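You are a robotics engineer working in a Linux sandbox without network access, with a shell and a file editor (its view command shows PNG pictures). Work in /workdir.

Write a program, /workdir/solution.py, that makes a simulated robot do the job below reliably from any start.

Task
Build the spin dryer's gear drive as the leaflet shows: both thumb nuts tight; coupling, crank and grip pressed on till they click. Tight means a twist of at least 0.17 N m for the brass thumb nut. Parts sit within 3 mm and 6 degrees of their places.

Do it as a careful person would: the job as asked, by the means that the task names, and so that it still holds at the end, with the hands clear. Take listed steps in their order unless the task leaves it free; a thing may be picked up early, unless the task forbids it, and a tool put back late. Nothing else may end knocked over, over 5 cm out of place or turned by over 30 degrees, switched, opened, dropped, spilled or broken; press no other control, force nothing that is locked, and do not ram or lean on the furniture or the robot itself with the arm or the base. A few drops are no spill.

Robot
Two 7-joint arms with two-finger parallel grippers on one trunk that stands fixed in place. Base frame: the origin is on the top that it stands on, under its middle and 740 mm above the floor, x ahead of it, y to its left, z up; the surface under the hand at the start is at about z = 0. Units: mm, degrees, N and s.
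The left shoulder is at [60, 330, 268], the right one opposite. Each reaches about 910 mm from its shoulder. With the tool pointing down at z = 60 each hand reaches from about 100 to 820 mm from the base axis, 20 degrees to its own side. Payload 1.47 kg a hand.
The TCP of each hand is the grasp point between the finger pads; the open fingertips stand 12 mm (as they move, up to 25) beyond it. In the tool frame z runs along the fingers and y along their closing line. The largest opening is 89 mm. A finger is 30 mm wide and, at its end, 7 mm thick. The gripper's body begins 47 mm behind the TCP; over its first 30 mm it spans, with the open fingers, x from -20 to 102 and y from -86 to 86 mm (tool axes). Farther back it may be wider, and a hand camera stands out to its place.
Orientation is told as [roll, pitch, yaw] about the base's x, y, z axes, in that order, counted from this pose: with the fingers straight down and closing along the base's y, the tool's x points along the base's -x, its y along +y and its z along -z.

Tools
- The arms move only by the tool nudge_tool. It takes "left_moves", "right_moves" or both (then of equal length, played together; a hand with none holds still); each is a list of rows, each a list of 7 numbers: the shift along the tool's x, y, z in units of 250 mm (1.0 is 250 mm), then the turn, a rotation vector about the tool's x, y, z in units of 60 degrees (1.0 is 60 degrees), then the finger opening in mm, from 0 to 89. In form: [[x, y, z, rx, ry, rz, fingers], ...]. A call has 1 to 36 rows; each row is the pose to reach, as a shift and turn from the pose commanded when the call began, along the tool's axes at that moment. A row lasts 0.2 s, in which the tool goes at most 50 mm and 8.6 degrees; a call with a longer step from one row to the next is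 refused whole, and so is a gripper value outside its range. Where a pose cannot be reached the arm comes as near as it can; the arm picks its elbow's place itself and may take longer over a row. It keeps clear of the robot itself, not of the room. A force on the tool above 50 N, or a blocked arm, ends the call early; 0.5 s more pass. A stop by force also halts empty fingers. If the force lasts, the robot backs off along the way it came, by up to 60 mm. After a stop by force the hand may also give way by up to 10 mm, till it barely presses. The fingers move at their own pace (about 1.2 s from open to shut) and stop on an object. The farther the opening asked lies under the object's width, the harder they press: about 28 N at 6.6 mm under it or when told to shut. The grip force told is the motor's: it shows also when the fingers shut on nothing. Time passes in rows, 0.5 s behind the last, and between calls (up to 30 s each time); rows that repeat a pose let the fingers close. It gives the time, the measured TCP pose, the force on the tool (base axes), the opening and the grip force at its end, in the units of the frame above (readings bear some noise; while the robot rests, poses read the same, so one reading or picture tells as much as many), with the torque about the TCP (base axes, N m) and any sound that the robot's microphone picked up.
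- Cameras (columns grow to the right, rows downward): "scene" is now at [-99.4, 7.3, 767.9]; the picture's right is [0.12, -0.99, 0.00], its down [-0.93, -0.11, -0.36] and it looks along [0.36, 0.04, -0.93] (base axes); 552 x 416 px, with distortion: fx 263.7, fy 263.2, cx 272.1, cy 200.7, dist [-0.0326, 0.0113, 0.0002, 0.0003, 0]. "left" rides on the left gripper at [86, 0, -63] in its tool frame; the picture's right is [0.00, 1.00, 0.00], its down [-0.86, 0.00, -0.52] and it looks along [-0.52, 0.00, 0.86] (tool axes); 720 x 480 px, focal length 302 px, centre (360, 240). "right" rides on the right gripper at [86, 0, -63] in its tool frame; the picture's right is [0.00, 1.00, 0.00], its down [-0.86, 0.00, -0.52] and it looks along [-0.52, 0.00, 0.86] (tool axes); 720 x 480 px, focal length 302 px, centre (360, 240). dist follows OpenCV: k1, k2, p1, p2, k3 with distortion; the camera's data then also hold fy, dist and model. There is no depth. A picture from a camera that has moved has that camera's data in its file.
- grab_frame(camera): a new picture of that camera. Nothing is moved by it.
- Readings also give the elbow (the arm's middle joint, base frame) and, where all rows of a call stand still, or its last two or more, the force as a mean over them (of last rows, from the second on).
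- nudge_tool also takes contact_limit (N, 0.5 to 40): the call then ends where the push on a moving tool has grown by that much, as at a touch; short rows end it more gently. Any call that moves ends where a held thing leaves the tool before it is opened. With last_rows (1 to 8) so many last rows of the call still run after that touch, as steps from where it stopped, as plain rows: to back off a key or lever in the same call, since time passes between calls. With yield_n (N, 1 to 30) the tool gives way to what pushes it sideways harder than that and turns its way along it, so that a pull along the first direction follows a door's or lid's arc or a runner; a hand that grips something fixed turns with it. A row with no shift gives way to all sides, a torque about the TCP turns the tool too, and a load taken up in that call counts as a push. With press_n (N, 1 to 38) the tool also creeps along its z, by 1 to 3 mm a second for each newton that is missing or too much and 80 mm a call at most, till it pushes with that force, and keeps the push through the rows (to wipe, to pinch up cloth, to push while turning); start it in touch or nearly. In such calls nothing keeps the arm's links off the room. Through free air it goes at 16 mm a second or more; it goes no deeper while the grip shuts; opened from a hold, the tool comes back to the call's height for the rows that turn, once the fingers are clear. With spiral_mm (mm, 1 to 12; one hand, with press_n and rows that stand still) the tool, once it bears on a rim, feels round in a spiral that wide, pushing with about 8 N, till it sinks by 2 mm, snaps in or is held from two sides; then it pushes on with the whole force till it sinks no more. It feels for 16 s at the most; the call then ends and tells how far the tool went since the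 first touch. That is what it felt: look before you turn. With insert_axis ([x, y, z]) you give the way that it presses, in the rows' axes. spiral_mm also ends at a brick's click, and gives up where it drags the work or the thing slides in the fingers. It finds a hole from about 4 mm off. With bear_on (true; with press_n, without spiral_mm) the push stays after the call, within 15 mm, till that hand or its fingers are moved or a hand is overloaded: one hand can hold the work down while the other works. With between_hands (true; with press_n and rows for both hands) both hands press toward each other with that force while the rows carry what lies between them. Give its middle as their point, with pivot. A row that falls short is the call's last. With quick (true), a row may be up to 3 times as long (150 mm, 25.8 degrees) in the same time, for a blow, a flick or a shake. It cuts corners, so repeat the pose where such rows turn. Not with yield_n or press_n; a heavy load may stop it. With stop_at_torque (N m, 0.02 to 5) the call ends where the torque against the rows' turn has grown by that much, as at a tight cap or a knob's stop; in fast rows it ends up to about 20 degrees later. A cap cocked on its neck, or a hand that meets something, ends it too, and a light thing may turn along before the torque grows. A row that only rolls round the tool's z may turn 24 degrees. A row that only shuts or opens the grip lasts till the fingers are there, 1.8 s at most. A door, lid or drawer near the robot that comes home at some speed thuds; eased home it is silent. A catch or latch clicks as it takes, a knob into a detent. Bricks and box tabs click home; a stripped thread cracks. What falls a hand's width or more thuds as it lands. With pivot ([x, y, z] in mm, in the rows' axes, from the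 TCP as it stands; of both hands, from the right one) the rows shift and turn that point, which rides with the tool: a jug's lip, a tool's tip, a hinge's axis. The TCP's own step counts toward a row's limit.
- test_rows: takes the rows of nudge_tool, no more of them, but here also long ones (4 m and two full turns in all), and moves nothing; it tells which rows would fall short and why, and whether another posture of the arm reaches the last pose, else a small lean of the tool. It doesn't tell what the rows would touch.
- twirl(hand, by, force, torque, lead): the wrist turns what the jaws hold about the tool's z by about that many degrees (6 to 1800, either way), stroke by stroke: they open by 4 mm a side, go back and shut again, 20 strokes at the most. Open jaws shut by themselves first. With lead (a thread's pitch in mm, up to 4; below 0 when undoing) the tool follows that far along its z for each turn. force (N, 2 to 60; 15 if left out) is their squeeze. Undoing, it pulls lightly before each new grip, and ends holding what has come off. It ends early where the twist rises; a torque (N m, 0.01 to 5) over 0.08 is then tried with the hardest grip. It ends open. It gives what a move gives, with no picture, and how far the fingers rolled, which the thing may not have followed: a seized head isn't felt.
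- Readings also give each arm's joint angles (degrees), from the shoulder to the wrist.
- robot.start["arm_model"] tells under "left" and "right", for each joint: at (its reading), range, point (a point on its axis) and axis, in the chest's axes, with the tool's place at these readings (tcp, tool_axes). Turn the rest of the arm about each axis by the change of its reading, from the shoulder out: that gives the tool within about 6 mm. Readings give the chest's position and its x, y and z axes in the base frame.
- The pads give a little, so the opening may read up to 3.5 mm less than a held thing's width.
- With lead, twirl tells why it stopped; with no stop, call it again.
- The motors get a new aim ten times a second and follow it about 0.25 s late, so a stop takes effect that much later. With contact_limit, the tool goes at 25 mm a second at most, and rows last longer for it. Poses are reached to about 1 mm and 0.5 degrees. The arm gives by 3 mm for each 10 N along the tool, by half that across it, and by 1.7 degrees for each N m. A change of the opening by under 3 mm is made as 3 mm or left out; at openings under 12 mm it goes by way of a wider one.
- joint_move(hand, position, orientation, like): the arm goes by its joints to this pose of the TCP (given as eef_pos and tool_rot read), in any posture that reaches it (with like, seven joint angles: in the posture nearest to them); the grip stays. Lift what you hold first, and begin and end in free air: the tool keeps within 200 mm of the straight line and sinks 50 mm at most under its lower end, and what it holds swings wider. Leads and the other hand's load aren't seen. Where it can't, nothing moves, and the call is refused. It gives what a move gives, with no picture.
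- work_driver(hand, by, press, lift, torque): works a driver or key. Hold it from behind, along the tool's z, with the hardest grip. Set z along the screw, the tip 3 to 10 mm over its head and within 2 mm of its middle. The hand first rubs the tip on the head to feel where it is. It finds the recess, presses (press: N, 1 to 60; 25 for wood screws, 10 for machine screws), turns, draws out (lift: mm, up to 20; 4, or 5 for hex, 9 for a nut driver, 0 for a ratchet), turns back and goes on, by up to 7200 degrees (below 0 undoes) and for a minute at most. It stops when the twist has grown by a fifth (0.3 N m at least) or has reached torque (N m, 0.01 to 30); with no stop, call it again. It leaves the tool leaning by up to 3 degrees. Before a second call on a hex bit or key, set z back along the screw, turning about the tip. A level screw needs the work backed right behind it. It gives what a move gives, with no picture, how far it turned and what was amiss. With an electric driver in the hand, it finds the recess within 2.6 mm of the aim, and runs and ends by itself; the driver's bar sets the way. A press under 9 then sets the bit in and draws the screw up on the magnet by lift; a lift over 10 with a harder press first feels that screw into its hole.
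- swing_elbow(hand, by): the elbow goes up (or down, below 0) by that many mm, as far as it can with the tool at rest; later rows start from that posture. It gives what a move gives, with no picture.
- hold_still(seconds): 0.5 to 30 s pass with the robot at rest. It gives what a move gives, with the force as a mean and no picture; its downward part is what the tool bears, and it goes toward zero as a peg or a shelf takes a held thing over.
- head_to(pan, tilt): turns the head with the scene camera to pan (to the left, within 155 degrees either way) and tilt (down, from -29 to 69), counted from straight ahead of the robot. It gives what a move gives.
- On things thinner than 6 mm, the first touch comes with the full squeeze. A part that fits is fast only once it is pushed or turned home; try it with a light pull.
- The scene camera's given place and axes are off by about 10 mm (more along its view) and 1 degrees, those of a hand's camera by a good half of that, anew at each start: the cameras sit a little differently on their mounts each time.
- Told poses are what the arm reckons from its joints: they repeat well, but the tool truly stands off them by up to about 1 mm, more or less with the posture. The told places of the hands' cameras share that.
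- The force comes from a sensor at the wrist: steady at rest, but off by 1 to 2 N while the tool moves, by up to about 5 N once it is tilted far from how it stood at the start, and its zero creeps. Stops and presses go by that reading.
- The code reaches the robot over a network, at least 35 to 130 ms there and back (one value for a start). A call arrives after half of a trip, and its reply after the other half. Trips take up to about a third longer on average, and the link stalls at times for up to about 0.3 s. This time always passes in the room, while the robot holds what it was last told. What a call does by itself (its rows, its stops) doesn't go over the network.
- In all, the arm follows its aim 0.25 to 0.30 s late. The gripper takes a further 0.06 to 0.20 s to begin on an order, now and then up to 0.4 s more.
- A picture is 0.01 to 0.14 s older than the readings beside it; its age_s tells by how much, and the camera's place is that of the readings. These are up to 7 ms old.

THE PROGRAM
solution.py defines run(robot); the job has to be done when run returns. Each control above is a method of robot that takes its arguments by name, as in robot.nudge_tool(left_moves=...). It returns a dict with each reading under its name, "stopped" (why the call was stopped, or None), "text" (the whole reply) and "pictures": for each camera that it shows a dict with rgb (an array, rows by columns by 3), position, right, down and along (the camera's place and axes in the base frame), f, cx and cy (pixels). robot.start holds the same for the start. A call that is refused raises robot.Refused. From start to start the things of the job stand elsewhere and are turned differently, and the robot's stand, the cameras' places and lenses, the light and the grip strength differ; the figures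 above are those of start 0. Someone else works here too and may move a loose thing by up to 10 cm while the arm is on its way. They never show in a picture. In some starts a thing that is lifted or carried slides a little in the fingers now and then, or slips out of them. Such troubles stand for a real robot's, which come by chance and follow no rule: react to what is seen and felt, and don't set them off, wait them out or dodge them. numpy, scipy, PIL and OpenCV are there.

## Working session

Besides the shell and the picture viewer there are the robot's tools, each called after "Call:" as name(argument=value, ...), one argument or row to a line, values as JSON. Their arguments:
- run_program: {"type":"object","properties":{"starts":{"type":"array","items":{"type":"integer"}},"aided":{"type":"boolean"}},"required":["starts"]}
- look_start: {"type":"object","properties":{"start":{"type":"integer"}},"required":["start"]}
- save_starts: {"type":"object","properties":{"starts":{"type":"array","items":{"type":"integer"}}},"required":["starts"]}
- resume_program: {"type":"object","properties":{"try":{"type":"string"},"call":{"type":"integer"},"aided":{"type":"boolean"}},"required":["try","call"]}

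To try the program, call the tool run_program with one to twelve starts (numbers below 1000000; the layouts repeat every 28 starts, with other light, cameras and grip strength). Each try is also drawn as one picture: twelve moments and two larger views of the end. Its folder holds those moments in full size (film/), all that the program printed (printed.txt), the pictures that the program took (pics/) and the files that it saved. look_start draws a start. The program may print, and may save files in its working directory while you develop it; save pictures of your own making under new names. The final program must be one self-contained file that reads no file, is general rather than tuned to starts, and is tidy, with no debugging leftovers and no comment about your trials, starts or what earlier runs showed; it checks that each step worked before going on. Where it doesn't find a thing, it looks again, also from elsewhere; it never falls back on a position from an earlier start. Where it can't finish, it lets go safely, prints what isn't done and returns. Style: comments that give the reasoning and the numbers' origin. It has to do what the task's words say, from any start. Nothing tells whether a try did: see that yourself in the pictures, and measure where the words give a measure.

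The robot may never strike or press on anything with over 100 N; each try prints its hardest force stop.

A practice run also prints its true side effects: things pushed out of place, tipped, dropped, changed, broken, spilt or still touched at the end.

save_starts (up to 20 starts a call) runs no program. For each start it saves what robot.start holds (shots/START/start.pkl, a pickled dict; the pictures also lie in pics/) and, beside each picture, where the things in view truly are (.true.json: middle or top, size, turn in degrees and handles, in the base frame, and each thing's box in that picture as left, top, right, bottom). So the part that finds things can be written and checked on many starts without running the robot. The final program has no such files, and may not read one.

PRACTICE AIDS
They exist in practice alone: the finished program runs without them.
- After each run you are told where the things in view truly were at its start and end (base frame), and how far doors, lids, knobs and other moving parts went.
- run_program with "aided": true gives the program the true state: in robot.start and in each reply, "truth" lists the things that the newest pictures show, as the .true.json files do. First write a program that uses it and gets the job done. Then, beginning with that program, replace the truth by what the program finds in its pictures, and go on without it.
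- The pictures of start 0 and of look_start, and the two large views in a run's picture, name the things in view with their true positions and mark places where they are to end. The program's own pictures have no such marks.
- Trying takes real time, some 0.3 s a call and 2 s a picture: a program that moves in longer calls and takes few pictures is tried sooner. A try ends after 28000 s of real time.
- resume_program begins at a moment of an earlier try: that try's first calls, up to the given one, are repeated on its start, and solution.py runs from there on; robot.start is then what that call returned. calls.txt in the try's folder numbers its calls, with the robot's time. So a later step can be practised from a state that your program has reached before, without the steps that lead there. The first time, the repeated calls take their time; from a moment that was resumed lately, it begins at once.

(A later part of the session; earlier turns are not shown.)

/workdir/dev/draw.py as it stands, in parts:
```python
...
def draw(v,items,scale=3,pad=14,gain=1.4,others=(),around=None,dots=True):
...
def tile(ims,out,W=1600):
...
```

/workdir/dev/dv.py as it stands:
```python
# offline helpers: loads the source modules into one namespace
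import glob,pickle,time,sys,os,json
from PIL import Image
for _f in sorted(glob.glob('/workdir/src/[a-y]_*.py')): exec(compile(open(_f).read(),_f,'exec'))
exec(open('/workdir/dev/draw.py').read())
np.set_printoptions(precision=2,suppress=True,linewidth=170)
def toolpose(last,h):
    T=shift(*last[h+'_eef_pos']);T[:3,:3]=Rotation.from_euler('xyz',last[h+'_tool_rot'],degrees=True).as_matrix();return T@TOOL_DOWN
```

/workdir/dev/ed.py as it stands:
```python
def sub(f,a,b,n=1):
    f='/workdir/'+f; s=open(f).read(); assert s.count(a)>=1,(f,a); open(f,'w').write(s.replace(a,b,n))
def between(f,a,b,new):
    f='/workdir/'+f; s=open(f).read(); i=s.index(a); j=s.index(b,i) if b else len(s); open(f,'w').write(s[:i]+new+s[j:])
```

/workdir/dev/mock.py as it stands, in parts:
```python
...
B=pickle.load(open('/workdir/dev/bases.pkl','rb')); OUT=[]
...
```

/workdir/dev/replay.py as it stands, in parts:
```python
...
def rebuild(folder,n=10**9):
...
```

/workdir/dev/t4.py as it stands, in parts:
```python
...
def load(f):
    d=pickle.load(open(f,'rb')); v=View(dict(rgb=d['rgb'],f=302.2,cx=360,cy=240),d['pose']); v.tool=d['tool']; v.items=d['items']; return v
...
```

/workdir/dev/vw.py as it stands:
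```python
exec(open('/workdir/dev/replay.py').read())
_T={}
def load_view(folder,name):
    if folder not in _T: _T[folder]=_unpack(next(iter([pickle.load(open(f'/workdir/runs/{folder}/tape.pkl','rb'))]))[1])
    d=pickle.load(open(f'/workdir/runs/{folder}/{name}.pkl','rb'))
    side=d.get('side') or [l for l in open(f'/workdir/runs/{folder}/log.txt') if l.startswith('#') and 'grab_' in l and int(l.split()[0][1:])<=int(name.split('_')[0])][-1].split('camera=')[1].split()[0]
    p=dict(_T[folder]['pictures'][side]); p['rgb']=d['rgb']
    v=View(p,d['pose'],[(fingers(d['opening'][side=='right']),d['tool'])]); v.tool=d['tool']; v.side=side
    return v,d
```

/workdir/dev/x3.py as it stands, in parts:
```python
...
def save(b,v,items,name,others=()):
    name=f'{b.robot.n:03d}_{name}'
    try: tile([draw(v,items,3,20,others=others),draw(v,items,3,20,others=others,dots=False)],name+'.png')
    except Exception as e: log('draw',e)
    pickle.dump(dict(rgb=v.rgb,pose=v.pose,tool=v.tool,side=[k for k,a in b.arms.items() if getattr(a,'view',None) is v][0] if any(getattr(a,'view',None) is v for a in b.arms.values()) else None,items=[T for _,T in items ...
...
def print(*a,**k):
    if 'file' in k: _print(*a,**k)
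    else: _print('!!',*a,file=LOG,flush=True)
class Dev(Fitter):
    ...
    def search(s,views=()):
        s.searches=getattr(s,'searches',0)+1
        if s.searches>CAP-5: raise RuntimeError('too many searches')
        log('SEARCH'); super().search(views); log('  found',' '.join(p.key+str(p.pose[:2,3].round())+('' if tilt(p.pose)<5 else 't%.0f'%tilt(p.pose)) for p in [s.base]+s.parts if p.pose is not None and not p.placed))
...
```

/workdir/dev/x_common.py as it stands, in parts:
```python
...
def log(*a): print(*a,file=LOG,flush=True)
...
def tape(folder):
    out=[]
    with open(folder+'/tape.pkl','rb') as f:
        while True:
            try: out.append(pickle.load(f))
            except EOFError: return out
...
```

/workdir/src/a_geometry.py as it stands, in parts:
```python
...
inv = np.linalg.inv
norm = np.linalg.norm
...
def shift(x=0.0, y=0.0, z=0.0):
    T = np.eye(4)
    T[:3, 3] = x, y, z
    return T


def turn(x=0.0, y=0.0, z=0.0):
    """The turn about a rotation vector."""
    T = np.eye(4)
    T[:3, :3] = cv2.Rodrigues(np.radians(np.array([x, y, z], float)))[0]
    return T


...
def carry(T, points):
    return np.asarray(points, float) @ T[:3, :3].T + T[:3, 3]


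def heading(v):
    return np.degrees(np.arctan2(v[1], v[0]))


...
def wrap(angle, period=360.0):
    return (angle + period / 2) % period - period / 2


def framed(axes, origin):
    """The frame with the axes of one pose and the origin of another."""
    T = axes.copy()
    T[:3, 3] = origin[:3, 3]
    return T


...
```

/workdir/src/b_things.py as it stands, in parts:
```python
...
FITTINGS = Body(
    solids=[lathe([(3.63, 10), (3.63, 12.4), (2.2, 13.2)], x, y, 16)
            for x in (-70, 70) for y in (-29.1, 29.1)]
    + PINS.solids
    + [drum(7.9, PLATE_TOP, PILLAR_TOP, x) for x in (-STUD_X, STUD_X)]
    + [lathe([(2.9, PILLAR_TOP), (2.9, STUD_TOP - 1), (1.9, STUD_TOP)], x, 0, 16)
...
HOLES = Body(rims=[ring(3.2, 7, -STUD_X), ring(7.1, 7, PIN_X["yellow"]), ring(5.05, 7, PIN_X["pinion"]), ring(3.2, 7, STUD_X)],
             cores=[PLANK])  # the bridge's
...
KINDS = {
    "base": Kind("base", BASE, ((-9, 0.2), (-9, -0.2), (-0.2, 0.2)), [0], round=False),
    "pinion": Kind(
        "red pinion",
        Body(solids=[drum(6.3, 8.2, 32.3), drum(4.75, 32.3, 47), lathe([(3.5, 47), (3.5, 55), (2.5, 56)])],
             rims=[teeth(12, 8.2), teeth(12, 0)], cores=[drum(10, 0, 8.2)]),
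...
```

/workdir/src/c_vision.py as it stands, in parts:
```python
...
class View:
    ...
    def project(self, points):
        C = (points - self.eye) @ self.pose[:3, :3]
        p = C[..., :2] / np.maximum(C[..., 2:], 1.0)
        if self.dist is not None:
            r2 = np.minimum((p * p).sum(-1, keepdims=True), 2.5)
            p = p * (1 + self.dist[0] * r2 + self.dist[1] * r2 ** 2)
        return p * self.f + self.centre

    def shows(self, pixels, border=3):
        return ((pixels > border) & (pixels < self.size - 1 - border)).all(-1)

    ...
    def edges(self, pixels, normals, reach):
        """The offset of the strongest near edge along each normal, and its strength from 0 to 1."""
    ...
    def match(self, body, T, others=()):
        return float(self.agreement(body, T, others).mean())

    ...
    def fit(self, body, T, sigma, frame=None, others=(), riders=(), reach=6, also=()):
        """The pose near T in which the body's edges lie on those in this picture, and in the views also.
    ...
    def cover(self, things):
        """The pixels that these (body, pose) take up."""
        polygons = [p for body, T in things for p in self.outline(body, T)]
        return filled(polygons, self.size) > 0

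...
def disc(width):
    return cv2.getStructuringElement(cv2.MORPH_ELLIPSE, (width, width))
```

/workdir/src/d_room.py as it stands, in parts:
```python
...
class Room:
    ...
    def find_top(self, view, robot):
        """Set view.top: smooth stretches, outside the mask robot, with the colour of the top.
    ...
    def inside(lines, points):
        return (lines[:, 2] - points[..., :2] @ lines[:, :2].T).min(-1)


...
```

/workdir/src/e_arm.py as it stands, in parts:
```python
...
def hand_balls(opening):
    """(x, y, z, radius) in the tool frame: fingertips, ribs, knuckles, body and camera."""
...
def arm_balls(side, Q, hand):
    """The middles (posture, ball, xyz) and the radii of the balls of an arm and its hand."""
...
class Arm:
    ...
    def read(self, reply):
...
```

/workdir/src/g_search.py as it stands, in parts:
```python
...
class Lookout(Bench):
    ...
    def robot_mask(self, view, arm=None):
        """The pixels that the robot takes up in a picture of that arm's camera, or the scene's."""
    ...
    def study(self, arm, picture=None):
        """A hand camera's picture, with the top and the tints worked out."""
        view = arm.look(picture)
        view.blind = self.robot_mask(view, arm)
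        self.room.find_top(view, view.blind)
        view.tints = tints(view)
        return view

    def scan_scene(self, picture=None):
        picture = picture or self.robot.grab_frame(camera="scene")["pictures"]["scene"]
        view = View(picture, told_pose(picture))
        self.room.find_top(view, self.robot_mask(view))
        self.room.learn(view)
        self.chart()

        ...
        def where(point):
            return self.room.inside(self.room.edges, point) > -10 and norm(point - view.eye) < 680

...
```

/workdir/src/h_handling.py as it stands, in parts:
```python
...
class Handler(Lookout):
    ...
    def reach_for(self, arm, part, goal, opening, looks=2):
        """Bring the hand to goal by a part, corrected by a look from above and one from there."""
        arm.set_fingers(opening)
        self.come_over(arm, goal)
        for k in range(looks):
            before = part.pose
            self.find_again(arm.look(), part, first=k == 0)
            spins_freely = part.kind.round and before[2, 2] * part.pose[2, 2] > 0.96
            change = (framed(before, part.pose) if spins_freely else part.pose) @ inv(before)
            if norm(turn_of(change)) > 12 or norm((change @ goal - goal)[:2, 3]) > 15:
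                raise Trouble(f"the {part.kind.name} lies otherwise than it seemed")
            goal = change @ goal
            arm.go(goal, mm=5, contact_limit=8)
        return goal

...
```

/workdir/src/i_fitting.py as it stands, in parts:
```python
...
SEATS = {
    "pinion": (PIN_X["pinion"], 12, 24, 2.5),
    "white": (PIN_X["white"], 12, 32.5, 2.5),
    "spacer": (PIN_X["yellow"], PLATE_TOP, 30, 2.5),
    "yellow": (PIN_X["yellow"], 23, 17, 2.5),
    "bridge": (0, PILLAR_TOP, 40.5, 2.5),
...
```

```bash
cd /workdir && cat > dev/g7.py <<'E'
exec(open('/workdir/dev/vw.py').read()); import glob
for f in sys.argv[1:]:
    names=sorted(p.split('/')[-1][:-4] for p in glob.glob(f'/workdir/runs/{f}/*.pkl') if re.search(r'(nut|coupling|crank|grip)_(load|after)',p))
    v,d=load_view(f,sorted(glob.glob(f'/workdir/runs/{f}/*bridge_after.pkl'))[-1].split('/')[-1][:-4]); B0=d['all'][0][1]; R=[]
    for n in names:
        v,d=load_view(f,n); B=d['all'][0][1]
        if norm((v.tool-B)[:2,3])>120: continue
        key=n.split('_')[1]; hid=[(KINDS[key].body,d['items'][0])]
        rel=[(k,inv(B)@T) for k,T,pl in d['all'] if pl and norm(T[:3,3]-d['items'][0][:3,3])>1]
        hid+=[(KINDS[k].body,B@T) for k,T in rel if k in('crank','grip')]
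        rel=[(k,framed(T if k!='bridge' else np.eye(4),shift(SEATS[k][0]*(np.sign(T[0,3]) if k=='nut' else 1),0,SEATS[k][1]))) for k,T in rel if k not in('crank','grip')]
        L=shift(z=-B0[2,3])@B0; row=[]
        for opt in 'ABC':
            body=lambda k:HOLES if k=='bridge' and opt=='C' else KINDS[k].body
            T=B if opt=='A' else v.fit(FITTINGS,L,[1,1,.3,0,0,.3],others=hid,riders=[(body(k),L@U) for k,U in rel])
            th=[(KINDS[k].body,T@U) for k,U in rel]
            row+=[v.match(FITTINGS,T,hid+th),np.mean([v.match(*th[i],hid+th[:i]+th[i+1:]) for i in (0,3)]),v.match(*th[4],hid+th[:4]+th[5:]),norm((T-B0)[:2,3]),T[2,3]]
        R.append(row)
    R=np.array(R); print(f,len(R),' | '.join('%.2f(%.2f) %.2f %.2f d%.1f z%.1f'%(R[:,k].mean(),R[:,k].min(),R[:,k+1].mean(),R[:,k+2].mean(),R[:,k+3].max(),R[:,k+4].mean()) for k in (0,5,10)),flush=True)
E
export OMP_NUM_THREADS=1; python dev/g7.py 031_start{13,16,17,18} > /tmp/a & python dev/g7.py 031_start{19,20,21,24} 028_start10; wait; cat /tmp/a
```

```text
031_start19 9 0.34(0.20) 0.37 0.18 d2.2 z-0.4 | 0.45(0.26) 0.45 0.81 d2.1 z0.2 | 0.61(0.43) 0.61 0.41 d1.8 z-0.0
031_start20 5 0.45(0.32) 0.21 0.24 d1.8 z-0.4 | 0.48(0.29) 0.19 0.75 d1.1 z0.5 | 0.48(0.39) 0.26 0.14 d1.6 z0.1
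031_start21 15 0.43(0.21) 0.24 0.35 d1.6 z0.0 | 0.45(0.20) 0.28 0.74 d1.0 z0.3 | 0.50(0.33) 0.35 0.36 d0.6 z0.0
031_start24 13 0.36(0.18) 0.29 0.37 d3.4 z-0.4 | 0.44(0.24) 0.39 0.80 d2.0 z-0.1 | 0.57(0.48) 0.47 0.50 d2.9 z-0.2
028_start10 13 0.30(0.09) 0.28 0.26 d3.1 z-0.3 | 0.34(0.18) 0.35 0.75 d2.1 z-0.0 | 0.52(0.26) 0.48 0.31 d2.2 z-0.1
031_start13 13 0.53(0.21) 0.40 0.53 d1.7 z-0.2 | 0.51(0.38) 0.42 0.79 d1.6 z-0.1 | 0.60(0.45) 0.47 0.54 d2.0 z-0.2
031_start16 13 0.51(0.19) 0.44 0.48 d1.0 z-0.2 | 0.44(0.20) 0.37 0.82 d1.4 z-0.1 | 0.59(0.27) 0.50 0.46 d1.6 z-0.2
031_start17 15 0.38(0.18) 0.29 0.30 d2.4 z-0.5 | 0.46(0.37) 0.41 0.77 d1.6 z0.1 | 0.47(0.35) 0.46 0.58 d1.6 z-0.1
031_start18 18 0.32(0.14) 0.33 0.29 d2.6 z-0.3 | 0.40(0.25) 0.39 0.74 d1.7 z0.1 | 0.58(0.43) 0.43 0.49 d1.7 z-0.1
```

```bash
cd /workdir && sed -n '/^def tints/,$p' src/d_room.py; cat dev/fv.py dev/g5.py
```

```text
def tints(view):
    """Each pixel against the top around it, in log colour: brightness, warmth and greenness."""
    L, top = np.log(view.image + 8), view.top.astype(np.float32)
    small = cv2.resize(np.dstack([L * top[..., None], top]), None, fx=0.25, fy=0.25, interpolation=cv2.INTER_AREA)
    spread = sum(weight * cv2.GaussianBlur(small, (0, 0), s) for weight, s in ((1, 2.5), (1e-2, 8), (1e-4, 30)))
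    D = L - cv2.resize(spread[..., :3] / (spread[..., 3:] + 1e-20), tuple(view.size))
    return cv2.GaussianBlur(D, (0, 0), 0.6) @ np.float32([[1 / 3, 1, -0.5], [1 / 3, 0, 1], [1 / 3, -1, -0.5]])


def tinted(view, kind):
    low, high = np.array(KINDS[kind].tint).T
    return ((view.tints > low) & (view.tints < high)).all(2)


def overlay(view, signs, scale, body, T, slide):
    """Slide the body's outline over signs (+1 tinted, -1 not): how well it fills, and the pose then."""
    polygons = [p * scale for p in view.outline(body, T)]
    low, high = np.vstack(polygons).min(0).astype(int) - 5, np.vstack(polygons).max(0).astype(int) + 6
    shape = filled([p - low for p in polygons], high - low)
    inner, around = cv2.erode(shape, disc(3)), cv2.dilate(shape, disc(7)) - shape
    stamp = np.float32(inner / max(inner.sum(), 1) - around / max(around.sum(), 1)) / 2
    rows, columns = (np.arange(low[k] - slide, high[k] + slide) for k in (1, 0))
    fits = cv2.matchTemplate(signs.take(rows, 0, mode="clip").take(columns, 1, mode="clip"), stamp, cv2.TM_CCORR)
    _, best, _, where = cv2.minMaxLoc(fits)
    middle = carry(T, body.middle)
    moved = view.at_height(view.project(middle) + (np.array(where) - slide) / scale, middle[2])
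    return best, shift(*(moved - middle)) @ T


def in_sight(view, body, T, blind):
    shape = cv2.dilate(filled([p + 200 for p in view.outline(body, T)], view.size + 400), disc(7)) > 0
    return np.pad(blind, 200, constant_values=True)[shape].sum() < 0.07 * shape.sum()


def sightings(view, kind, blind, where, odds=0.75):
    """(score, pose) of whatever looks like that kind, outside the mask blind, at places where(point)."""
    body, rests = KINDS[kind].body, KINDS[kind].rests
    mask = tinted(view, kind) & ~blind
    signs = np.float32(2 * mask - 1) * ~blind
    signs[[0, -1]] = signs[:, [0, -1]] = 0
    blobs = cv2.morphologyEx(np.uint8(mask), cv2.MORPH_OPEN, disc(3))
    count, labels, stats, middles = cv2.connectedComponentsWithStats(cv2.dilate(blobs, disc(3)))
    found = []
    for k in range(1, count):
        middle = view.at_height(middles[k], 15)
        pixel = np.dot(middle - view.eye, view.pose[:3, 2]) / view.f[0]  # its size there, in mm
        if not (0.4 < max(stats[k, 2:4]) * pixel / body.radius < 5 and where(middle)):
            continue
        rim = cv2.dilate(np.uint8(labels == k), disc(25)) > cv2.dilate(np.uint8(labels == k), disc(15))
        if view.top[rim].mean() < 0.25:  # a part has the top around it
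            continue
        scale = min(1, max(pixel / 1.5, 14 * pixel / body.radius))
        scaled = cv2.resize(signs, None, fx=scale, fy=scale, interpolation=cv2.INTER_AREA)
        step = int(np.clip(600 / body.radius, 6, 20))
        guesses = []
        for rest in rests:
            for spin in range(0, 360, 360 if KINDS[kind].round and abs(rest[2, 2]) > 0.99 else step):
                T = turn(z=spin) @ rest
                own = carry(T, body.middle)
                T = shift(*(view.at_height(middles[k], own[2]) - own)) @ T
                fill, T = overlay(view, scaled, scale, body, T, int(0.7 * body.radius / pixel * scale) + 2)
                guesses.append((fill * (1 if np.isclose(rest[2, 2], rests[0][2, 2], atol=0.1) else odds), T))
        guesses.sort(key=lambda guess: -guess[0])
        tried = [(fill, view.fit(body, T, [4, 4, 0, 0, 0, 6], shift(*carry(T, body.middle))))
                 for fill, T in guesses[:6] if fill > max(0.4, guesses[0][0] - 0.15)]
        if tried:
            score, T = max(((fill * view.match(body, T), T) for fill, T in tried), key=lambda one: one[0])
            if in_sight(view, body, T, blind):  # else it may be a piece of something else
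                found.append((score, T))
    return found


def tint_signs(view, kind, others):
    """For each pixel 1 if it may show that kind, -1 if it doesn't, and 0 if there is no telling."""
    tint = tinted(view, kind)
    signs = np.float32(2 * tint - 1) * ~view.blind
    for cover in (view.cover([thing]) for thing in others):  # it may be behind them, or look like them
        signs[cover & (~tint | (tint[cover].sum() > 0.4 * cover.sum()))] = 0
    # Seen from anywhere, a convex lump shows half its surface at the most; the leaflet is far larger.
    area = sum(ConvexHull(lump).area for lump in KINDS[kind].body.lumps) * (view.f[0] / (view.eye[2] - 80)) ** 2
    _, labels, stats, _ = cv2.connectedComponentsWithStats(np.uint8(signs > 0))
    signs[(stats[labels, cv2.CC_STAT_AREA] > area) & (signs > 0)] = 0
    return signs


def free_sightings(views, kind, near, others, on_top):
    """(score, pose) for a part that may lie anyhow on or against the others, from pictures all round near.

    on_top are sightings of it at rest on the top.
    """
    body, corner, cell = KINDS[kind].body, np.r_[near[:2] - 200, -4], 4
    signs, inside, found = [tint_signs(view, kind, others) for view in views], body.filling(80) - body.middle, []

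    def votes_at(points):
        return np.mean([map_coordinates(sign, np.moveaxis(view.project(points)[..., ::-1], -1, 0), order=1)
                        for view, sign in zip(views, signs)], axis=0)

    cells = corner + cell * np.moveaxis(np.mgrid[:100, :100, :34], 0, -1)
    votes = votes_at(cells)
    mass = uniform_filter(np.clip(votes - 0.25, 0, 1), int(min(body.radius, 60) / cell) * 2 + 1)

    def fill(turns, places):
        at = (inside @ turns.swapaxes(-1, -2) + places[..., None, :] - corner) / cell
        return map_coordinates(votes, np.moveaxis(at, -1, 0), order=1, cval=-1).mean(-1)

    def refined(T, reach, sigma=(4, 4, 4, 20, 20, 20), odds=1.0):
        T = views[0].fit(body, T, sigma, shift(*carry(T, body.middle)), others, reach=reach, also=views[1:])
        edges = np.mean([view.match(body, T, others) for view in views])
        score = odds * edges * np.clip(votes_at(carry(T, inside + body.middle)).mean() + 0.3, 0, 1)
        floor = carry(T, body.points)[:, 2].min()
        if abs(floor) < 5:
            return score, shift(z=-floor) @ T
        return score * (1 if floor > 0 and gap(body, T, others) < 5 else 0.4), T  # nothing floats

    for _ in range(3):
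        peak = cells[np.unravel_index(mass.argmax(), mass.shape)]
        mass[norm(cells - peak, axis=-1) < 1.5 * body.radius] = -1
        # Random poses each climb to where the body is best filled with its tint; then the edges decide.
        turns = Rotation.random(300, RANDOM).as_matrix()
        places = peak + RANDOM.normal(0, body.radius / 6, (300, 3))
        fills = fill(turns, places)
        for stride in np.geomspace(body.radius / 4, 0.7, 80):
            new_turns = Rotation.from_rotvec(RANDOM.normal(0, stride / body.radius, (300, 3))).as_matrix() @ turns
            new_places = places + RANDOM.normal(0, stride / 2, (300, 3))
            new_fills = fill(new_turns, new_places)
            k = new_fills > fills
            turns[k], places[k], fills[k] = new_turns[k], new_places[k], new_fills[k]
        for k in [k for k in np.argsort(-fills)[:16] if fills[k] > 0.2]:
            T = shift(*places[k])
            T[:3, :3] = turns[k]
            found.append(refined(T @ shift(*-body.middle), 6))
    found.sort(key=lambda one: -one[0])
    found += [refined(U, 4) for _, T in found[:3] for U in [T] + [body.flipped(T, axis) for axis in range(3)]]
    return found + [refined(T, 6, *how) for T in on_top for how in ((), ((4, 4, 2, 0, 0, 10), 1.1))]
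exec(open('/workdir/dev/replay.py').read())
def load_free(path):
    d=pickle.load(open(path,'rb')); views=[]
    for png,pose,tool,f,c,blind,top in d['views']:
        v=View(dict(rgb=cv2.imdecode(png,1),f=f[0],fy=f[1],cx=c[0]+.5,cy=c[1]+.5),pose); v.tool=tool
        v.blind,v.top=(np.unpackbits(x).reshape(480,720)>0 for x in (blind,top)); v.tints=tints(v); views.append(v)
    return views,d,[(REST if k=='rest' else KINDS[k].body,T) for k,T in d['things']]
exec(open('/workdir/dev/fv.py').read())
for p in sorted(sum((glob.glob(f'runs/{a}*/*_free.pkl') for a in sys.argv[1:]),[])):
    views,d,o=load_free(p); t0=time.time(); r=sorted(free_sightings(views,d['kind'],d['near'],o,d['on_top']),key=lambda x:-x[0]); body=KINDS[d['kind']].body
    ts=[t for t in d['truth'] if NAMES.get(t['name'])==d['kind']]
    if not r: print(p[5:],'none',[t['centre'] for t in ts]); continue
    s,T=r[0]; c=carry(T,body.middle)
    print(p[5:],'%.2f'%s,'t%.0f'%tilt(T),[((c-t['centre']).round(1),t['tilt']) for t in ts],'%.0fs'%(time.time()-t0))
```

```bash
cd /workdir && sed -n 192,216p runs/031_start20/log.txt | sed 's/contact_limit/cl/; s/nudge //' | cut -c1-230; sed -n 368,387p runs/031_start20/log.txt | grep -v "^#" | cut -c1-200
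```

```text
  gap 0.2 side [0.3 0.2]
#137 r1[0 0 0 0 0 0 22.1] | t289 224.4 4.7 78.8 / -0.1 -0.3 -90.8 F -0.8 -0.6 -0.7 Tz -0.01 w 22.4 0.1   
#138 r8[-0.2 -0.1 -79.3 0 0 0 22.1] | t291 224.3 4.6 158.4 / -0.1 -0.2 -90.8 F -0.6 -0.6 -0.6 Tz -0.02 w 22.9 0.0   
#139 grab_ camera=right 
  base [219.3 -24.8  -0.1] y-98.6 t0.0 m0.57 pinion:-13(0.73) white:6(0.50)
  INSPECT yellow [-0.3  0.1  1.4] y7.2 t0.0 m0.70 TRUTH d[-0.1  1.1  1.3] y109.0 t0 z[23.0, 85.0]
TAKE bridge left [ 0.   0.  26.6] lean 0 rate 24.5 cpu 45
#140 l1[0 0 0 0 0 0 48] | t293 553.7 110.4 349.8 / 0 -0.2 -174 F -0.2 0.1 0.2 Tz 0.01 w 47.5 0.0   
#141 joint hand=right | t296 348.2 -10.5 350.7 / 0.1 0 -102.1 F -0.8 -0.4 -0.5 Tz -0.01 w 22.9 0.1 q 47 -9 1 107 0 82 -30  
#142 joint hand=right | t298 488.1 -376 350.2 / -0.1 -0.1 -156 F -1 -0.2 -0.5 Tz -0.01 w 22.4 0.1 q -6 -9 -1 107 0 82 -30  
#143 joint hand=right | t301 276.2 -701.6 349.3 / 0.1 0 150.1 F -0.5 -0.6 -0.3 Tz -0.01 w 22.9 0.0 q -58 -9 -2 107 0 82 -30  
#144 joint hand=right | t302 110.3 -783.7 354.1 / -0.1 0 127 F 0.8 2.7 -0.1 Tz 0.35 w 22.9 0.0 q -81 -4 -3 101 0 83 -30 STOP stopped (right hand): the force on the tool passed its limit at 80 N (the readings are from after the sto
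#145 joint hand=right | t304 92.1 -785.9 352.5 / 2.9 0.6 128.4 F -1.4 -0.6 -0.5 Tz 0.0 w 22.4 0.1 q -81 -6 -4 104 -3 80 -32 STOP stopped (right hand): the force on the tool passed its limit at 64 N (the readings are from after the
!! the right arm did not get there: stopped (right hand): the force on the tool passed its limit at 64 N (the readings are from after the stop); the commanded pose is now the measured one
TAKE bridge left [ 0.   0.  26.6] lean 0 rate 11.3 cpu 47
#146 l1[0 0 0 0 0 0 48] | t305 554.1 110.4 349.7 / 0 -0.2 -174 F 0 0.2 0.3 Tz 0.01 w 47.5 0.0   stops so far: 2, the hardest at 80 N
#147 joint hand=right | t307 79.2 -786.2 353.8 / 4.5 1 128.7 F -0.1 0.3 -0.6 Tz 0.0 w 22.4 0.0 q -80 -7 -5 105 -4 79 -34 STOP stopped (right hand): the force on the tool passed its limit at 58 N (the readings are from after the st
#148 joint hand=right | t309 56.9 -786.5 353.6 / 7.3 1.3 129.3 F -1.6 -0.9 -0.1 Tz -0.01 w 22.4 0.1 q -80 -9 -7 107 -6 76 -35 STOP stopped (right hand): the force on the tool passed its limit at 64 N (the readings are from after t
!! the right arm did not get there: stopped (right hand): the force on the tool passed its limit at 64 N (the readings are from after the stop); the commanded pose is now the measured one
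TAKE bridge right [-8.5  0.  28.9] lean 45 rate 8.5 cpu 49
#149 r1[0 0 0 0 0 0 48] | t312 57.9 -786.7 354.5 / 6.7 1.2 128.8 F -0.9 1.6 -0.6 Tz 0.12 w 47.5 0.0   stops so far: 4, the hardest at 80 N
#150 joint hand=right | t314 333.5 -640.3 356.7 / 2.2 3.6 127.9 F -0.8 -0.5 -0.3 Tz 0.0 w 47.5 0.1 q -41 -15 -5 113 -4 79 7  stops so far: 4, the hardest at 80 N
#151 joint hand=right | t316 428.3 -371 355.5 / -0.4 2.2 127.1 F -1.4 0.1 0 Tz -0.01 w 47.5 0.1 q -3 -22 -2 118 -2 82 48  stops so far: 4, the hardest at 80 N
#152 joint hand=right | t318 325.8 -137.2 349.3 / 0.1 0 126.3 F -0.7 -0.1 0 Tz -0.01 w 47.5 0.0 q 34 -29 2 124 1 85 89  stops so far: 4, the hardest at 80 N
#153 joint hand=right | t321 226.5 -264.3 117.4 / -0.1 45 83.9 F -0.7 0.4 -0.6 Tz 0.1 w 47.5 0.0 q 48 -15 3 157 -22 79 160  stops so far: 4, the hardest at 80 N
DRAG nut
!! no hand can get at the brass thumb nut
SEARCH
  found base[221. -24.] nut[  59. -236.] coupling[345.  38.] crank[ 177. -185.]t90 grip[-40. -92.]t90
DRAG nut
!! no hand can get at the brass thumb nut
```

```bash
cd /workdir && sed -n '1,/^def tints/p' src/d_room.py; ls runs/031_start20/film runs/031_start20/pics | head -40 | tr '\n' ' '; cat dev/replay.py; cat dev/r4.py | head -30
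```

```text
# ---------------------------------------------------------------------------------------------
# The room: wherever a camera sees the bench's top, its line of sight was free
# ---------------------------------------------------------------------------------------------

class Room:
    CELL = 5.0
    LEVELS = (0, 25, 50, 80, 120, 170, 220)
    TALL = 280  # what has not been seen may be as tall as the leaflet, the tallest thing here

    def __init__(self):
        self.cells = np.moveaxis(np.mgrid[-600:1100:self.CELL, -1200:1200:self.CELL, :1][..., 0], 0, -1)
        self.height = np.full(self.cells.shape[:2], self.TALL, np.float32)
        self.walls = self.edges = np.zeros((0, 3))  # (nx, ny, d): inside while n . p < d
        self.slabs = []

    def find_top(self, view, robot):
        """Set view.top: smooth stretches, outside the mask robot, with the colour of the top.

        The top is bluer than walls, floor and leaflet by 0.25 and more in log colour; coloured
        light moves its own colour by up to 0.25, but gently.
        """
        L = np.log(cv2.GaussianBlur(view.image, (0, 0), 1.4) + 8)
        slope = np.hypot(*(norm(cv2.Sobel(L, -1, *way), axis=2) for way in ((1, 0), (0, 1)))) / 8
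        smooth = (slope < 0.035) & ~robot
        known = self.height == 0
        if not known.any():  # the robot stands on the top
            known = norm(self.cells - [150, 0, 0], axis=2) < 250
        pixels = view.project(self.cells[known])
        u, v = pixels[view.shows(pixels)].round().astype(int).T
        view.top = np.zeros_like(smooth)
        if smooth[v, u].sum() < 50:
            return
        L = L - np.median(L[v, u][smooth[v, u]], axis=0)
        blue, green = L @ [-2, 1, 1], L @ [-1, 2, -1]
        _, labels, stats, _ = cv2.connectedComponentsWithStats(np.uint8(smooth & (blue > -0.3)), connectivity=4)
        areas = stats[:, cv2.CC_STAT_AREA] / labels.size
        for k in np.nonzero(areas > 0.004)[0][1:]:
            patch = labels == k
            # The leaflet's drawings have the top's colour too, but lie over no known top.
            if np.median(blue[patch]) > -0.15 and abs(np.median(green[patch])) < 0.12 and (
                    areas[k] > 0.04 or patch[v, u].sum() > 20):
                view.top |= patch

    def learn(self, view):
        for z in self.LEVELS:
            i, j = np.nonzero(self.height > z)
            pixels = view.project(self.cells[i, j] + [0, 0, z])
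            shown = view.shows(pixels)
            u, v = pixels[shown].round().astype(int).T
            free = view.top[v, u]
            self.height[i[shown][free], j[shown][free]] = z

    def outline(self, robot_balls):
        """Work out the top's four edges, and the walls that may rise at them."""
        top = self.cells[cv2.morphologyEx(np.uint8(self.height == 0), cv2.MORPH_OPEN, disc(5)) > 0, :2]
        corners = cv2.boxPoints(cv2.minAreaRect(top.astype(np.float32))).astype(float)
        self.middle = np.r_[corners.mean(0), 0]
        out = (corners + np.roll(corners, 1, 0)) / 2 - self.middle[:2]
        normals = out / norm(out, axis=1, keepdims=True)
        self.edges = np.c_[normals, np.zeros(4)]
        for edge, (x, y) in zip(self.edges, normals):
            # An edge is where a fifth of the top's strips reach: fewer may be a patch of wall taken for top.
            strips = top @ [-y, x] // 25
            edge[2] = np.percentile([(top[strips == k] @ [x, y]).max() for k in np.unique(strips)], 80)
        # The long side at the robot's back is open. At the others a wall may rise, though not
        # through where the arms stood at the start.
        back = np.argmin(normals[:, 0] / norm(out, axis=1))
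        self.front_edge, self.walls = self.edges[back], np.delete(self.edges, back, 0)
        middles, radii = robot_balls
        self.walls[:, 2] = np.maximum(self.walls[:, 2], (middles[:, :2] @ self.walls[:, :2].T + radii[:, None]).max(0))

    def chart(self, things):
        """Work out the distances to all that is not one of the known things."""
        for body, T in things:
            near = norm(self.cells - T[:3, 3] * [1, 1, 0], axis=2) < body.radius + norm(body.middle[:2]) + 20
            gaps = [body.distance(carry(inv(T), self.cells[near] + [0, 0, z])) for z in (5, 18)]
            self.height[near] *= np.min(gaps, axis=0) > 15
        height = self.height * (self.inside(self.front_edge[None], self.cells) > 20)
        height *= cv2.morphologyEx(np.uint8(height > 0), cv2.MORPH_OPEN, disc(13))  # narrower is a part or a shadow
        self.slabs = []
        for below, z in zip(self.LEVELS, self.LEVELS[1:] + (self.TALL,)):
            solid = np.uint8(height > below)
            outside, inside = (cv2.distanceTransform(m, cv2.DIST_L2, cv2.DIST_MASK_PRECISE) for m in (1 - solid, solid))
            self.slabs.append((z, (outside - inside) * self.CELL))

    def index(self, points):
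        k = ((points[..., :2] - self.cells[0, 0, :2]) / self.CELL).round().astype(int)
        return tuple(np.moveaxis(np.clip(k, 0, np.array(self.height.shape) - 1), -1, 0))

    def distance(self, points):
        """From each point to the nearest obstacle that stands on the top; below 0 inside."""
        at, gaps = self.index(points), []
        for z, plan in self.slabs:
            beside, over = plan[at], points[..., 2] - z
            gaps.append(np.where((beside > 0) & (over > 0), np.hypot(beside, over), np.maximum(beside, over)))
        return np.min(gaps, axis=0)

    @staticmethod
    def inside(lines, points):
        return (lines[:, 2] - points[..., :2] @ lines[:, :2].T).min(-1)


# ---------------------------------------------------------------------------------------------
# Finding things by colour, shape and edges
# ---------------------------------------------------------------------------------------------

def tints(view):
runs/031_start20/film: 00_0s.png 01_27s.png 02_64s.png 03_91s.png 04_119s.png 05_163s.png 06_219s.png 07_276s.png 08_347s.png 09_430s.png 10_586s.png 11_692s.png  runs/031_start20/pics: 000_left.json 000_left.png 000_right.json 000_right.png 000_scene.json 000_scene.png 005_left.json 005_left.png 007_left.json 007_left.png 011_right.json 011_right.png 012_scene.json 012_scene.png 014_left.json 014_left.png 020_right.json 020_right.png 024_left.json 024_left.png 031_right.json 031_right.png 037_right.json 037_right.png 043_right.json # offline: rebuild the room from a try's pictures (first n calls) 
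exec(open('/workdir/dev/dv.py').read())
os.chdir('/tmp'); exec(open('/workdir/dev/x_common.py').read()); os.chdir('/workdir')
def rebuild(folder,n=10**9):
    tp=tape('/workdir/runs/'+folder)[:n]
    class R:
        class Refused(Exception): pass
        start=_unpack(tp[0][1])
    b=Fitter(R); b.scan_scene(R.start['pictures']['scene'])
    for s,a in b.arms.items(): b.room.learn(b.study(a,R.start['pictures'][s]))
    for name,r in tp[1:]:
        r=_unpack(r)
        if isinstance(r,str): continue
        if name=='grab_frame':
            (c,p),=r['pictures'].items()
            if c=='scene': b.scan_scene(p)
            else: b.room.learn(b.study(b.arms[c],p))
        else:
            for a in b.arms.values(): a.read(r)
    b.chart(); return b
def roommap(b,out='dev/v.png'):
    H=np.max([z*(plan<0) for z,plan in b.room.slabs],axis=0)
    im=cv2.applyColorMap(np.uint8(H*0.9),cv2.COLORMAP_JET)[...,::-1].copy(); im[b.room.inside(b.room.walls,b.room.cells)<0]//=2
    for body,T in b.things()+STAND:
        P=carry(T,body.points); P=P[P[:,2]<330]; im[b.room.index(P)]=255
    Image.fromarray(cv2.resize(im[::-1,::-1],None,fx=2,fy=2,interpolation=0)).save(out)
exec(open('/workdir/dev/replay.py').read())
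import re
f=sys.argv[1]
tp=tape('/workdir/runs/'+f)[:int(sys.argv[2])]
L={int(l.split()[0][1:]):l for l in open(f'runs/{f}/log.txt') if l.startswith('#')}
last=_unpack(tp[0][1]); cmd={s:toolpose(last,s) for s in('left','right')}
for n,(name,r) in enumerate(tp):
    if n==0 or isinstance(r,str) or name=='grab_frame': continue
    if name=='nudge_tool':
        m=re.search(r'nudge ([lr])(\d+)\[([^\]]*)\]',L[n]); s='left' if m[1]=='l' else 'right'; v=np.array(m[3].split(),float)
        D=shift(*v[:3])@turn(*v[3:6]); P=toolpose(r,s); g=toolpose(last,s)@D; cmd[s]=cmd[s]@D
        e=lambda g:f'{(P-g)[:3,3].round(1)} {turn_of(P@inv(g)).round(1)}'
        print(n,m[1],m[2],v[:6],'| vs meas',e(g),'| vs cmd',e(cmd[s]),'STOP' if r['stopped'] else '', 'press' if 'press' in L[n] else '')
        if r['stopped'] or 'press' in L[n]: cmd[s]=P
    else:
        s='left' if 'hand=left' in L[n] else 'right'; cmd[s]=toolpose(r,s); print(n,'joint')
    last=r
print([r['stopped'] for n,r in tp if not isinstance(r,str) and r.get('stopped')][0])
```

View /workdir/runs/031_start20/film.png

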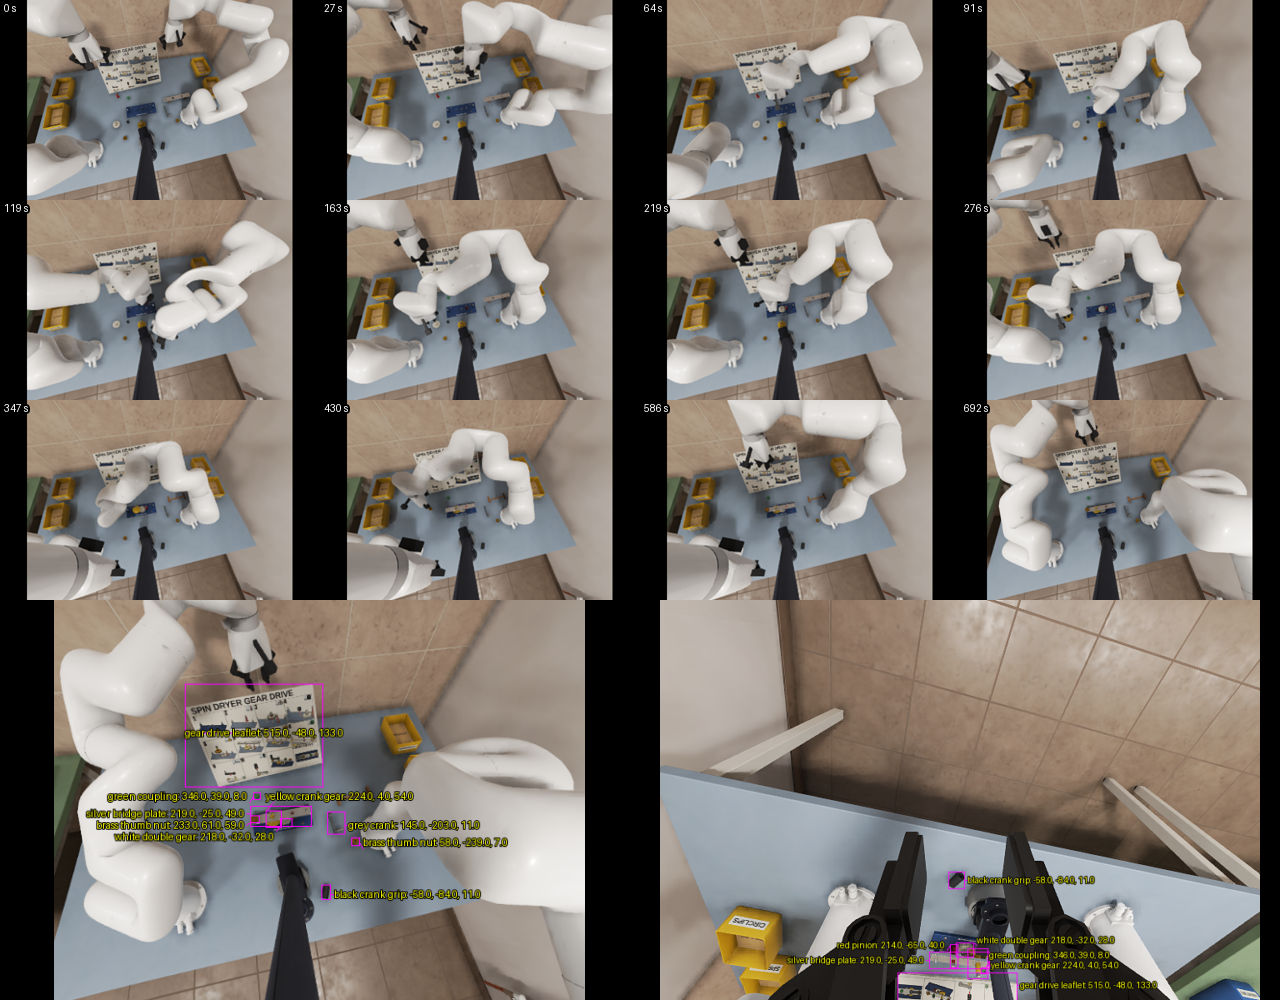

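```bash
cd /workdir && grep -n "" runs/031_start20/log.txt | sed -n 1,32p | cut -c1-120 | grep -v joint; cat > dev/g8.py <<'E'
exec(open('/workdir/dev/replay.py').read()); from PIL import Image
b=rebuild(sys.argv[1],int(sys.argv[2])); print(b.room.edges.round(2),b.room.walls.round(2),sep='\n')
B=pickle.load(open('/workdir/dev/bases.pkl','rb')); print(B[int(sys.argv[1].split('start')[1])%28][1].round(2))
if len(sys.argv)>3:
  for q in ([-81,-4,-3,101,0,83,-30],[-80,-9,-7,107,-6,76,-35]):
    m,r=arm_balls('right',q,hand_balls(22)); g=b.room.inside(b.room.walls,m[0])-r; print(g.argmin(),g.min(),m[0,g.argmin()],r[g.argmin()])
m,r=b.first_balls; k=(m[:,1]-r).argmin(); print(m[k],r[k])
im=cv2.applyColorMap(np.uint8(b.room.height*0.9),cv2.COLORMAP_JET)[...,::-1].copy(); im[b.room.inside(b.room.walls,b.room.cells)<0]//=2
Image.fromarray(cv2.resize(im[::-1,::-1],None,fx=2,fy=2,interpolation=0)).save('dev/v.png')
E
python dev/g8.py 031_start20 25 1
```

```text
1:#1 nudge l1[0 0 0 0 0 0 50] | t2 376.1 109.9 358.2 / 0 0 0 F 0 0.1 0.1 Tz 0.0 w 49.9 0.0   
2:#2 nudge r1[0 0 0 0 0 0 50] | t4 466.7 -333.8 281.4 / -0.1 -0.1 -0.1 F -0.2 0 -0.1 Tz 0.0 w 49.9 0.1   
3:SEARCH
5:#4 grab_ camera=left 
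7:#6 grab_ camera=left 
10:#9 grab_ camera=right 
11:  found base[221. -27.] pinion[381. 110.] white[175. 162.] spacer[167.  85.] yellow[115.   2.] bridge[ 223. -304.] nu
12:#10 grab_ camera=scene 
14:#12 grab_ camera=left 
19:#17 grab_ camera=right 
22:#20 grab_ camera=left 
28:#26 grab_ camera=right 
32:#30 grab_ camera=right 
[[  -0.98    0.19  315.59]
 [  -0.19   -0.98 1026.43]
 [   0.98   -0.19  697.38]
 [   0.19    0.98  717.97]]
[[  -0.19   -0.98 1026.43]
 [   0.98   -0.19  697.38]
 [   0.19    0.98  717.97]]
[[ -0.99   0.14 180.31]
 [ -0.14  -0.99 690.14]
 [  0.99  -0.14 679.53]
 [  0.14   0.99 602.45]]
47 197.27365667853542 [ 155.51 -851.22  422.43] 23.0
47 196.96067727822367 [ 117.14 -844.11  429.69] 23.0
[ 107.31 -562.93  458.62] 55.0
```

View /workdir/dev/v.png

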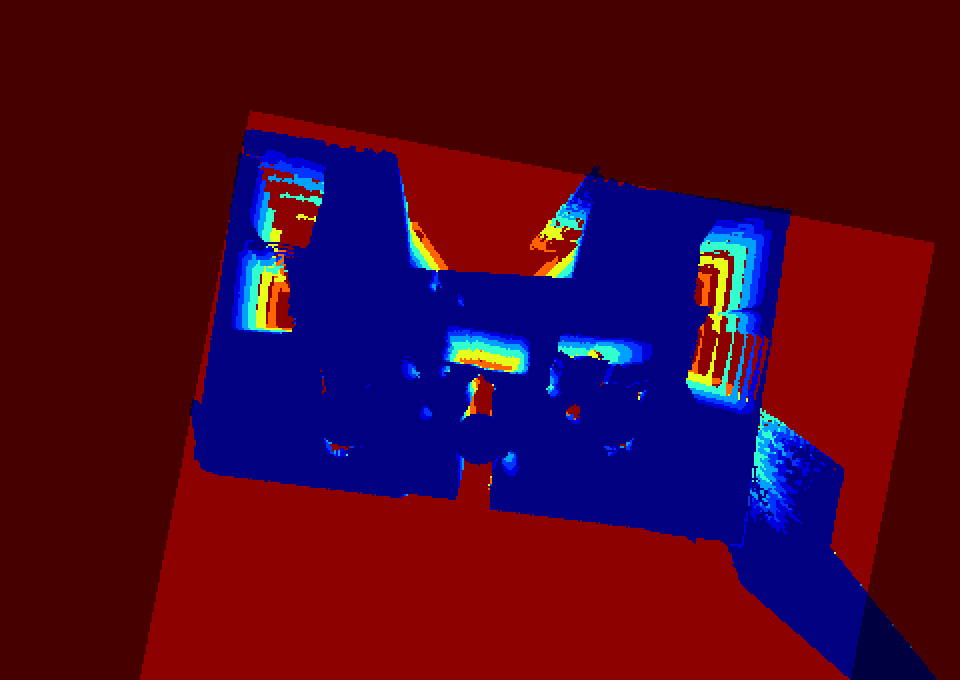

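```bash
cd /workdir && cat > dev/g9.py <<'E'
exec(open('/workdir/dev/replay.py').read()); exec(open('/workdir/dev/draw.py').read())
ims=[]; _l=Room.learn
def learn(s,v):
    _l(s,v); im=v.rgb.copy(); e=v.top^(cv2.erode(np.uint8(v.top),disc(7))>0); im[e]=(255,0,255); ims.append(cv2.resize(im,(330,220),interpolation=cv2.INTER_AREA))
Room.learn=learn
b=rebuild(sys.argv[1],int(sys.argv[2])); tile(ims,'dev/v.png',W=1400)
B=pickle.load(open('/workdir/dev/bases.pkl','rb')); print([(int(B[k][1][0,2]+B[k][1][2,2]),int(B[k][1][1,2]+B[k][1][3,2])) for k in range(28)])
E
python dev/g9.py 031_start20 27
```

```text
[(839, 1386), (1385, 860), (842, 1408), (1364, 845), (831, 1385), (1399, 834), (1388, 854), (1431, 838), (1483, 847), (1396, 844), (853, 1416), (1394, 887), (859, 1359), (843, 1384), (1366, 833), (863, 1385), (1257, 841), (843, 1399), (862, 1413), (1394, 853), (859, 1292), (1419, 867), (1430, 878), (847, 1394), (858, 1401), (855, 1411), (1396, 849), (862, 1421)]
```

View /workdir/dev/v.png

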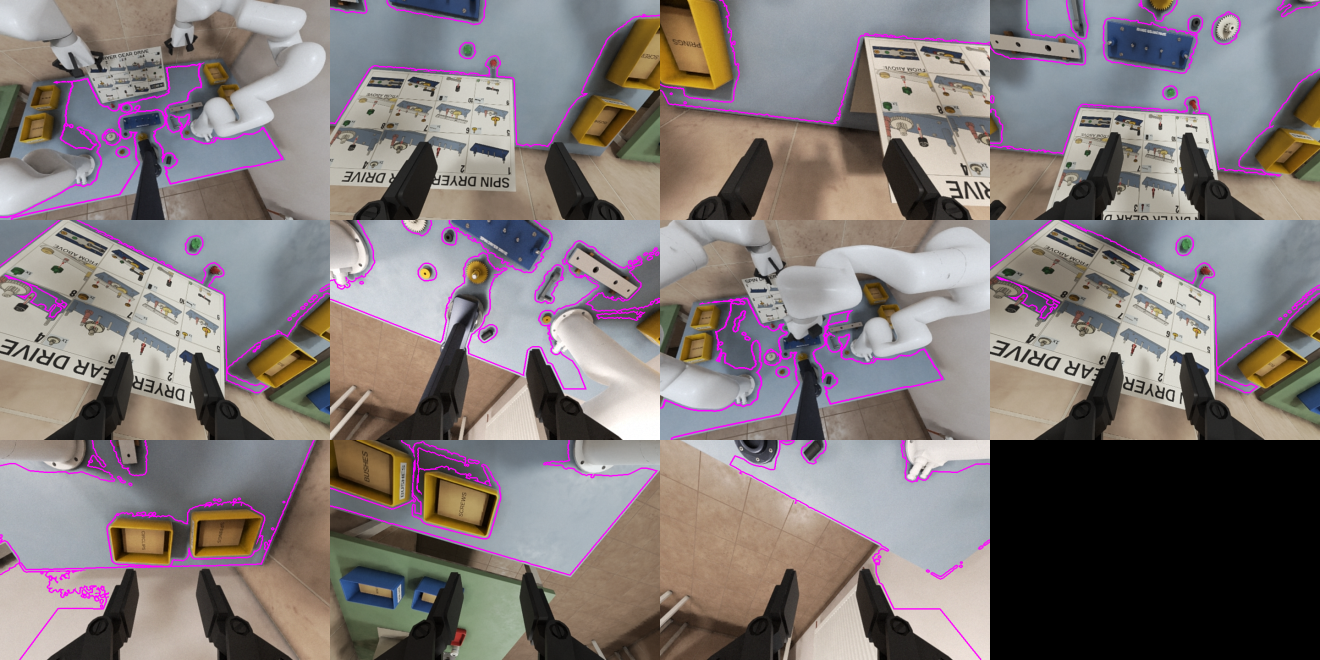

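```bash
cd /workdir && python - <<'E'
exec(open('dev/ed.py').read())
sub('src/d_room.py','''        top = self.cells[cv2.morphologyEx(np.uint8(self.height == 0), cv2.MORPH_OPEN, disc(5)) > 0, :2]
''','''        seen = self.cells[cv2.morphologyEx(np.uint8(self.votes > 0), cv2.MORPH_OPEN, disc(5)) > 0]

        def most_covered(yaw):
            tiles = (carry(turn(z=yaw), seen)[:, :2] // 20).astype(int) + 90
            counts = np.bincount(tiles @ [180, 1], minlength=180 ** 2).reshape(180, 180)
            middle = divmod(uniform_filter(counts / 1.0, self.SIZE // 20 + 1, mode="constant").argmax(), 180)
            return seen[(abs(tiles - middle) <= self.SIZE // 40).all(1), :2]

        # In bright light a pale wall can pass for the top, so only as much counts as the top can cover.
        top = max(map(most_covered, range(0, 180, 2)), key=len)
''')
sub('src/d_room.py','''    CELL = 5.0
''','''    CELL = 5.0
    SIZE = np.array([1400, 840])  # of the top, as the scene camera shows it
''')
sub('src/d_room.py','''        self.walls = self.edges =''','''        self.votes = np.zeros_like(self.height)  # of the pictures, for and against each cell being top
        self.walls = self.edges =''')
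sub('src/d_room.py','''    def learn(self, view):
''','''    def learn(self, view):
        pixels = view.project(self.cells)
        shown = view.shows(pixels)
        u, v = pixels[shown].round().astype(int).T
        self.votes[shown] += np.where(view.top, 1, -0.7 * ~view.blind)[v, u]  # less against: things hide the top
''')
sub('src/d_room.py','''    def find_top(self, view, robot):
        """Set view.top: smooth stretches, outside the mask robot, with the colour of the top.''','''    def find_top(self, view):
        """Set view.top: smooth stretches, outside the mask view.blind, with the colour of the top.''')
sub('src/d_room.py',"(slope < 0.035) & ~robot","(slope < 0.035) & ~view.blind")
sub('src/g_search.py',"self.room.find_top(view, view.blind)","self.room.find_top(view)")
sub('src/g_search.py',"        self.room.find_top(view, self.robot_mask(view))\n","        view.blind = self.robot_mask(view)\n        self.room.find_top(view)\n")
E
cat > dev/g10.py <<'E'
exec(open('/workdir/dev/replay.py').read())
B=pickle.load(open('/workdir/dev/bases.pkl','rb'))
for f in sys.argv[1:]:
    f=f.split('/')[-1]; n=0
    if not os.path.exists(f'runs/{f}/tape.pkl'): continue
    for l in open(f'runs/{f}/log.txt'):
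        if l.startswith('#'): n=int(l.split()[0][1:])
        if l.startswith(('TAKE','DRAG')): break
    if n>80: continue
    b=rebuild(f,n); E=b.room.edges; E0=B[int(f.split('start')[1])%28][1]
    print(f,sorted([int(E[0,2]+E[2,2]),int(E[1,2]+E[3,2])]),[int(e[2]-E0[(E0[:,:2]@e[:2]).argmax(),2]) for e in E[np.argsort(heading(E.T))]],'%.1f'%wrap(heading(E[0])-heading(E0[0]),90),flush=True)
E
export OMP_NUM_THREADS=1; python dev/g10.py runs/031* runs/025_start{4,11,12} > /tmp/a & python dev/g10.py runs/028* runs/02[234]_start{0,1,2,3,6} ; wait; cat /tmp/a
```

```text
028_start10 [829, 1410] [-5, -13, 0, -10] -0.8
028_start13 [832, 1384] [-3, -4, 3, -6] -0.1
028_start16 [841, 1383] [5, -9, -4, 136] 0.4
028_start24 [849, 1383] [0, -7, -18, -1] 0.0
028_start5 [820, 1385] [0, -9, -14, -5] 0.0
028_start7 [834, 1386] [11, -9, -15, -35] 1.1
028_start8 [821, 1343] [-8, -13, -17, -126] -2.3
028_start9 [823, 1390] [-4, -2, -16, -2] 0.3
031_start13 [832, 1383] [-3, -4, 2, -6] -0.1
031_start16 [842, 1383] [5, -8, -4, 135] 0.4
031_start17 [826, 1390] [-7, -14, -2, -2] -0.1
031_start18 [850, 1397] [-5, -10, -10, -1] 0.0
031_start19 [843, 1389] [-10, -3, 0, -1] 0.1
031_start20 [851, 1386] [-2, -3, 96, -4] 0.1
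031_start21 [836, 1388] [-9, -1, -20, -29] -0.3
031_start24 [847, 1379] [-3, -9, -18, -1] 0.1
025_start4 [782, 1369] [-9, -50, -6, 1] 0.4
025_start11 [833, 1389] [-20, -2, -32, -3] -0.5
025_start12 [816, 1394] [36, -24, -1, -19] -0.0
```

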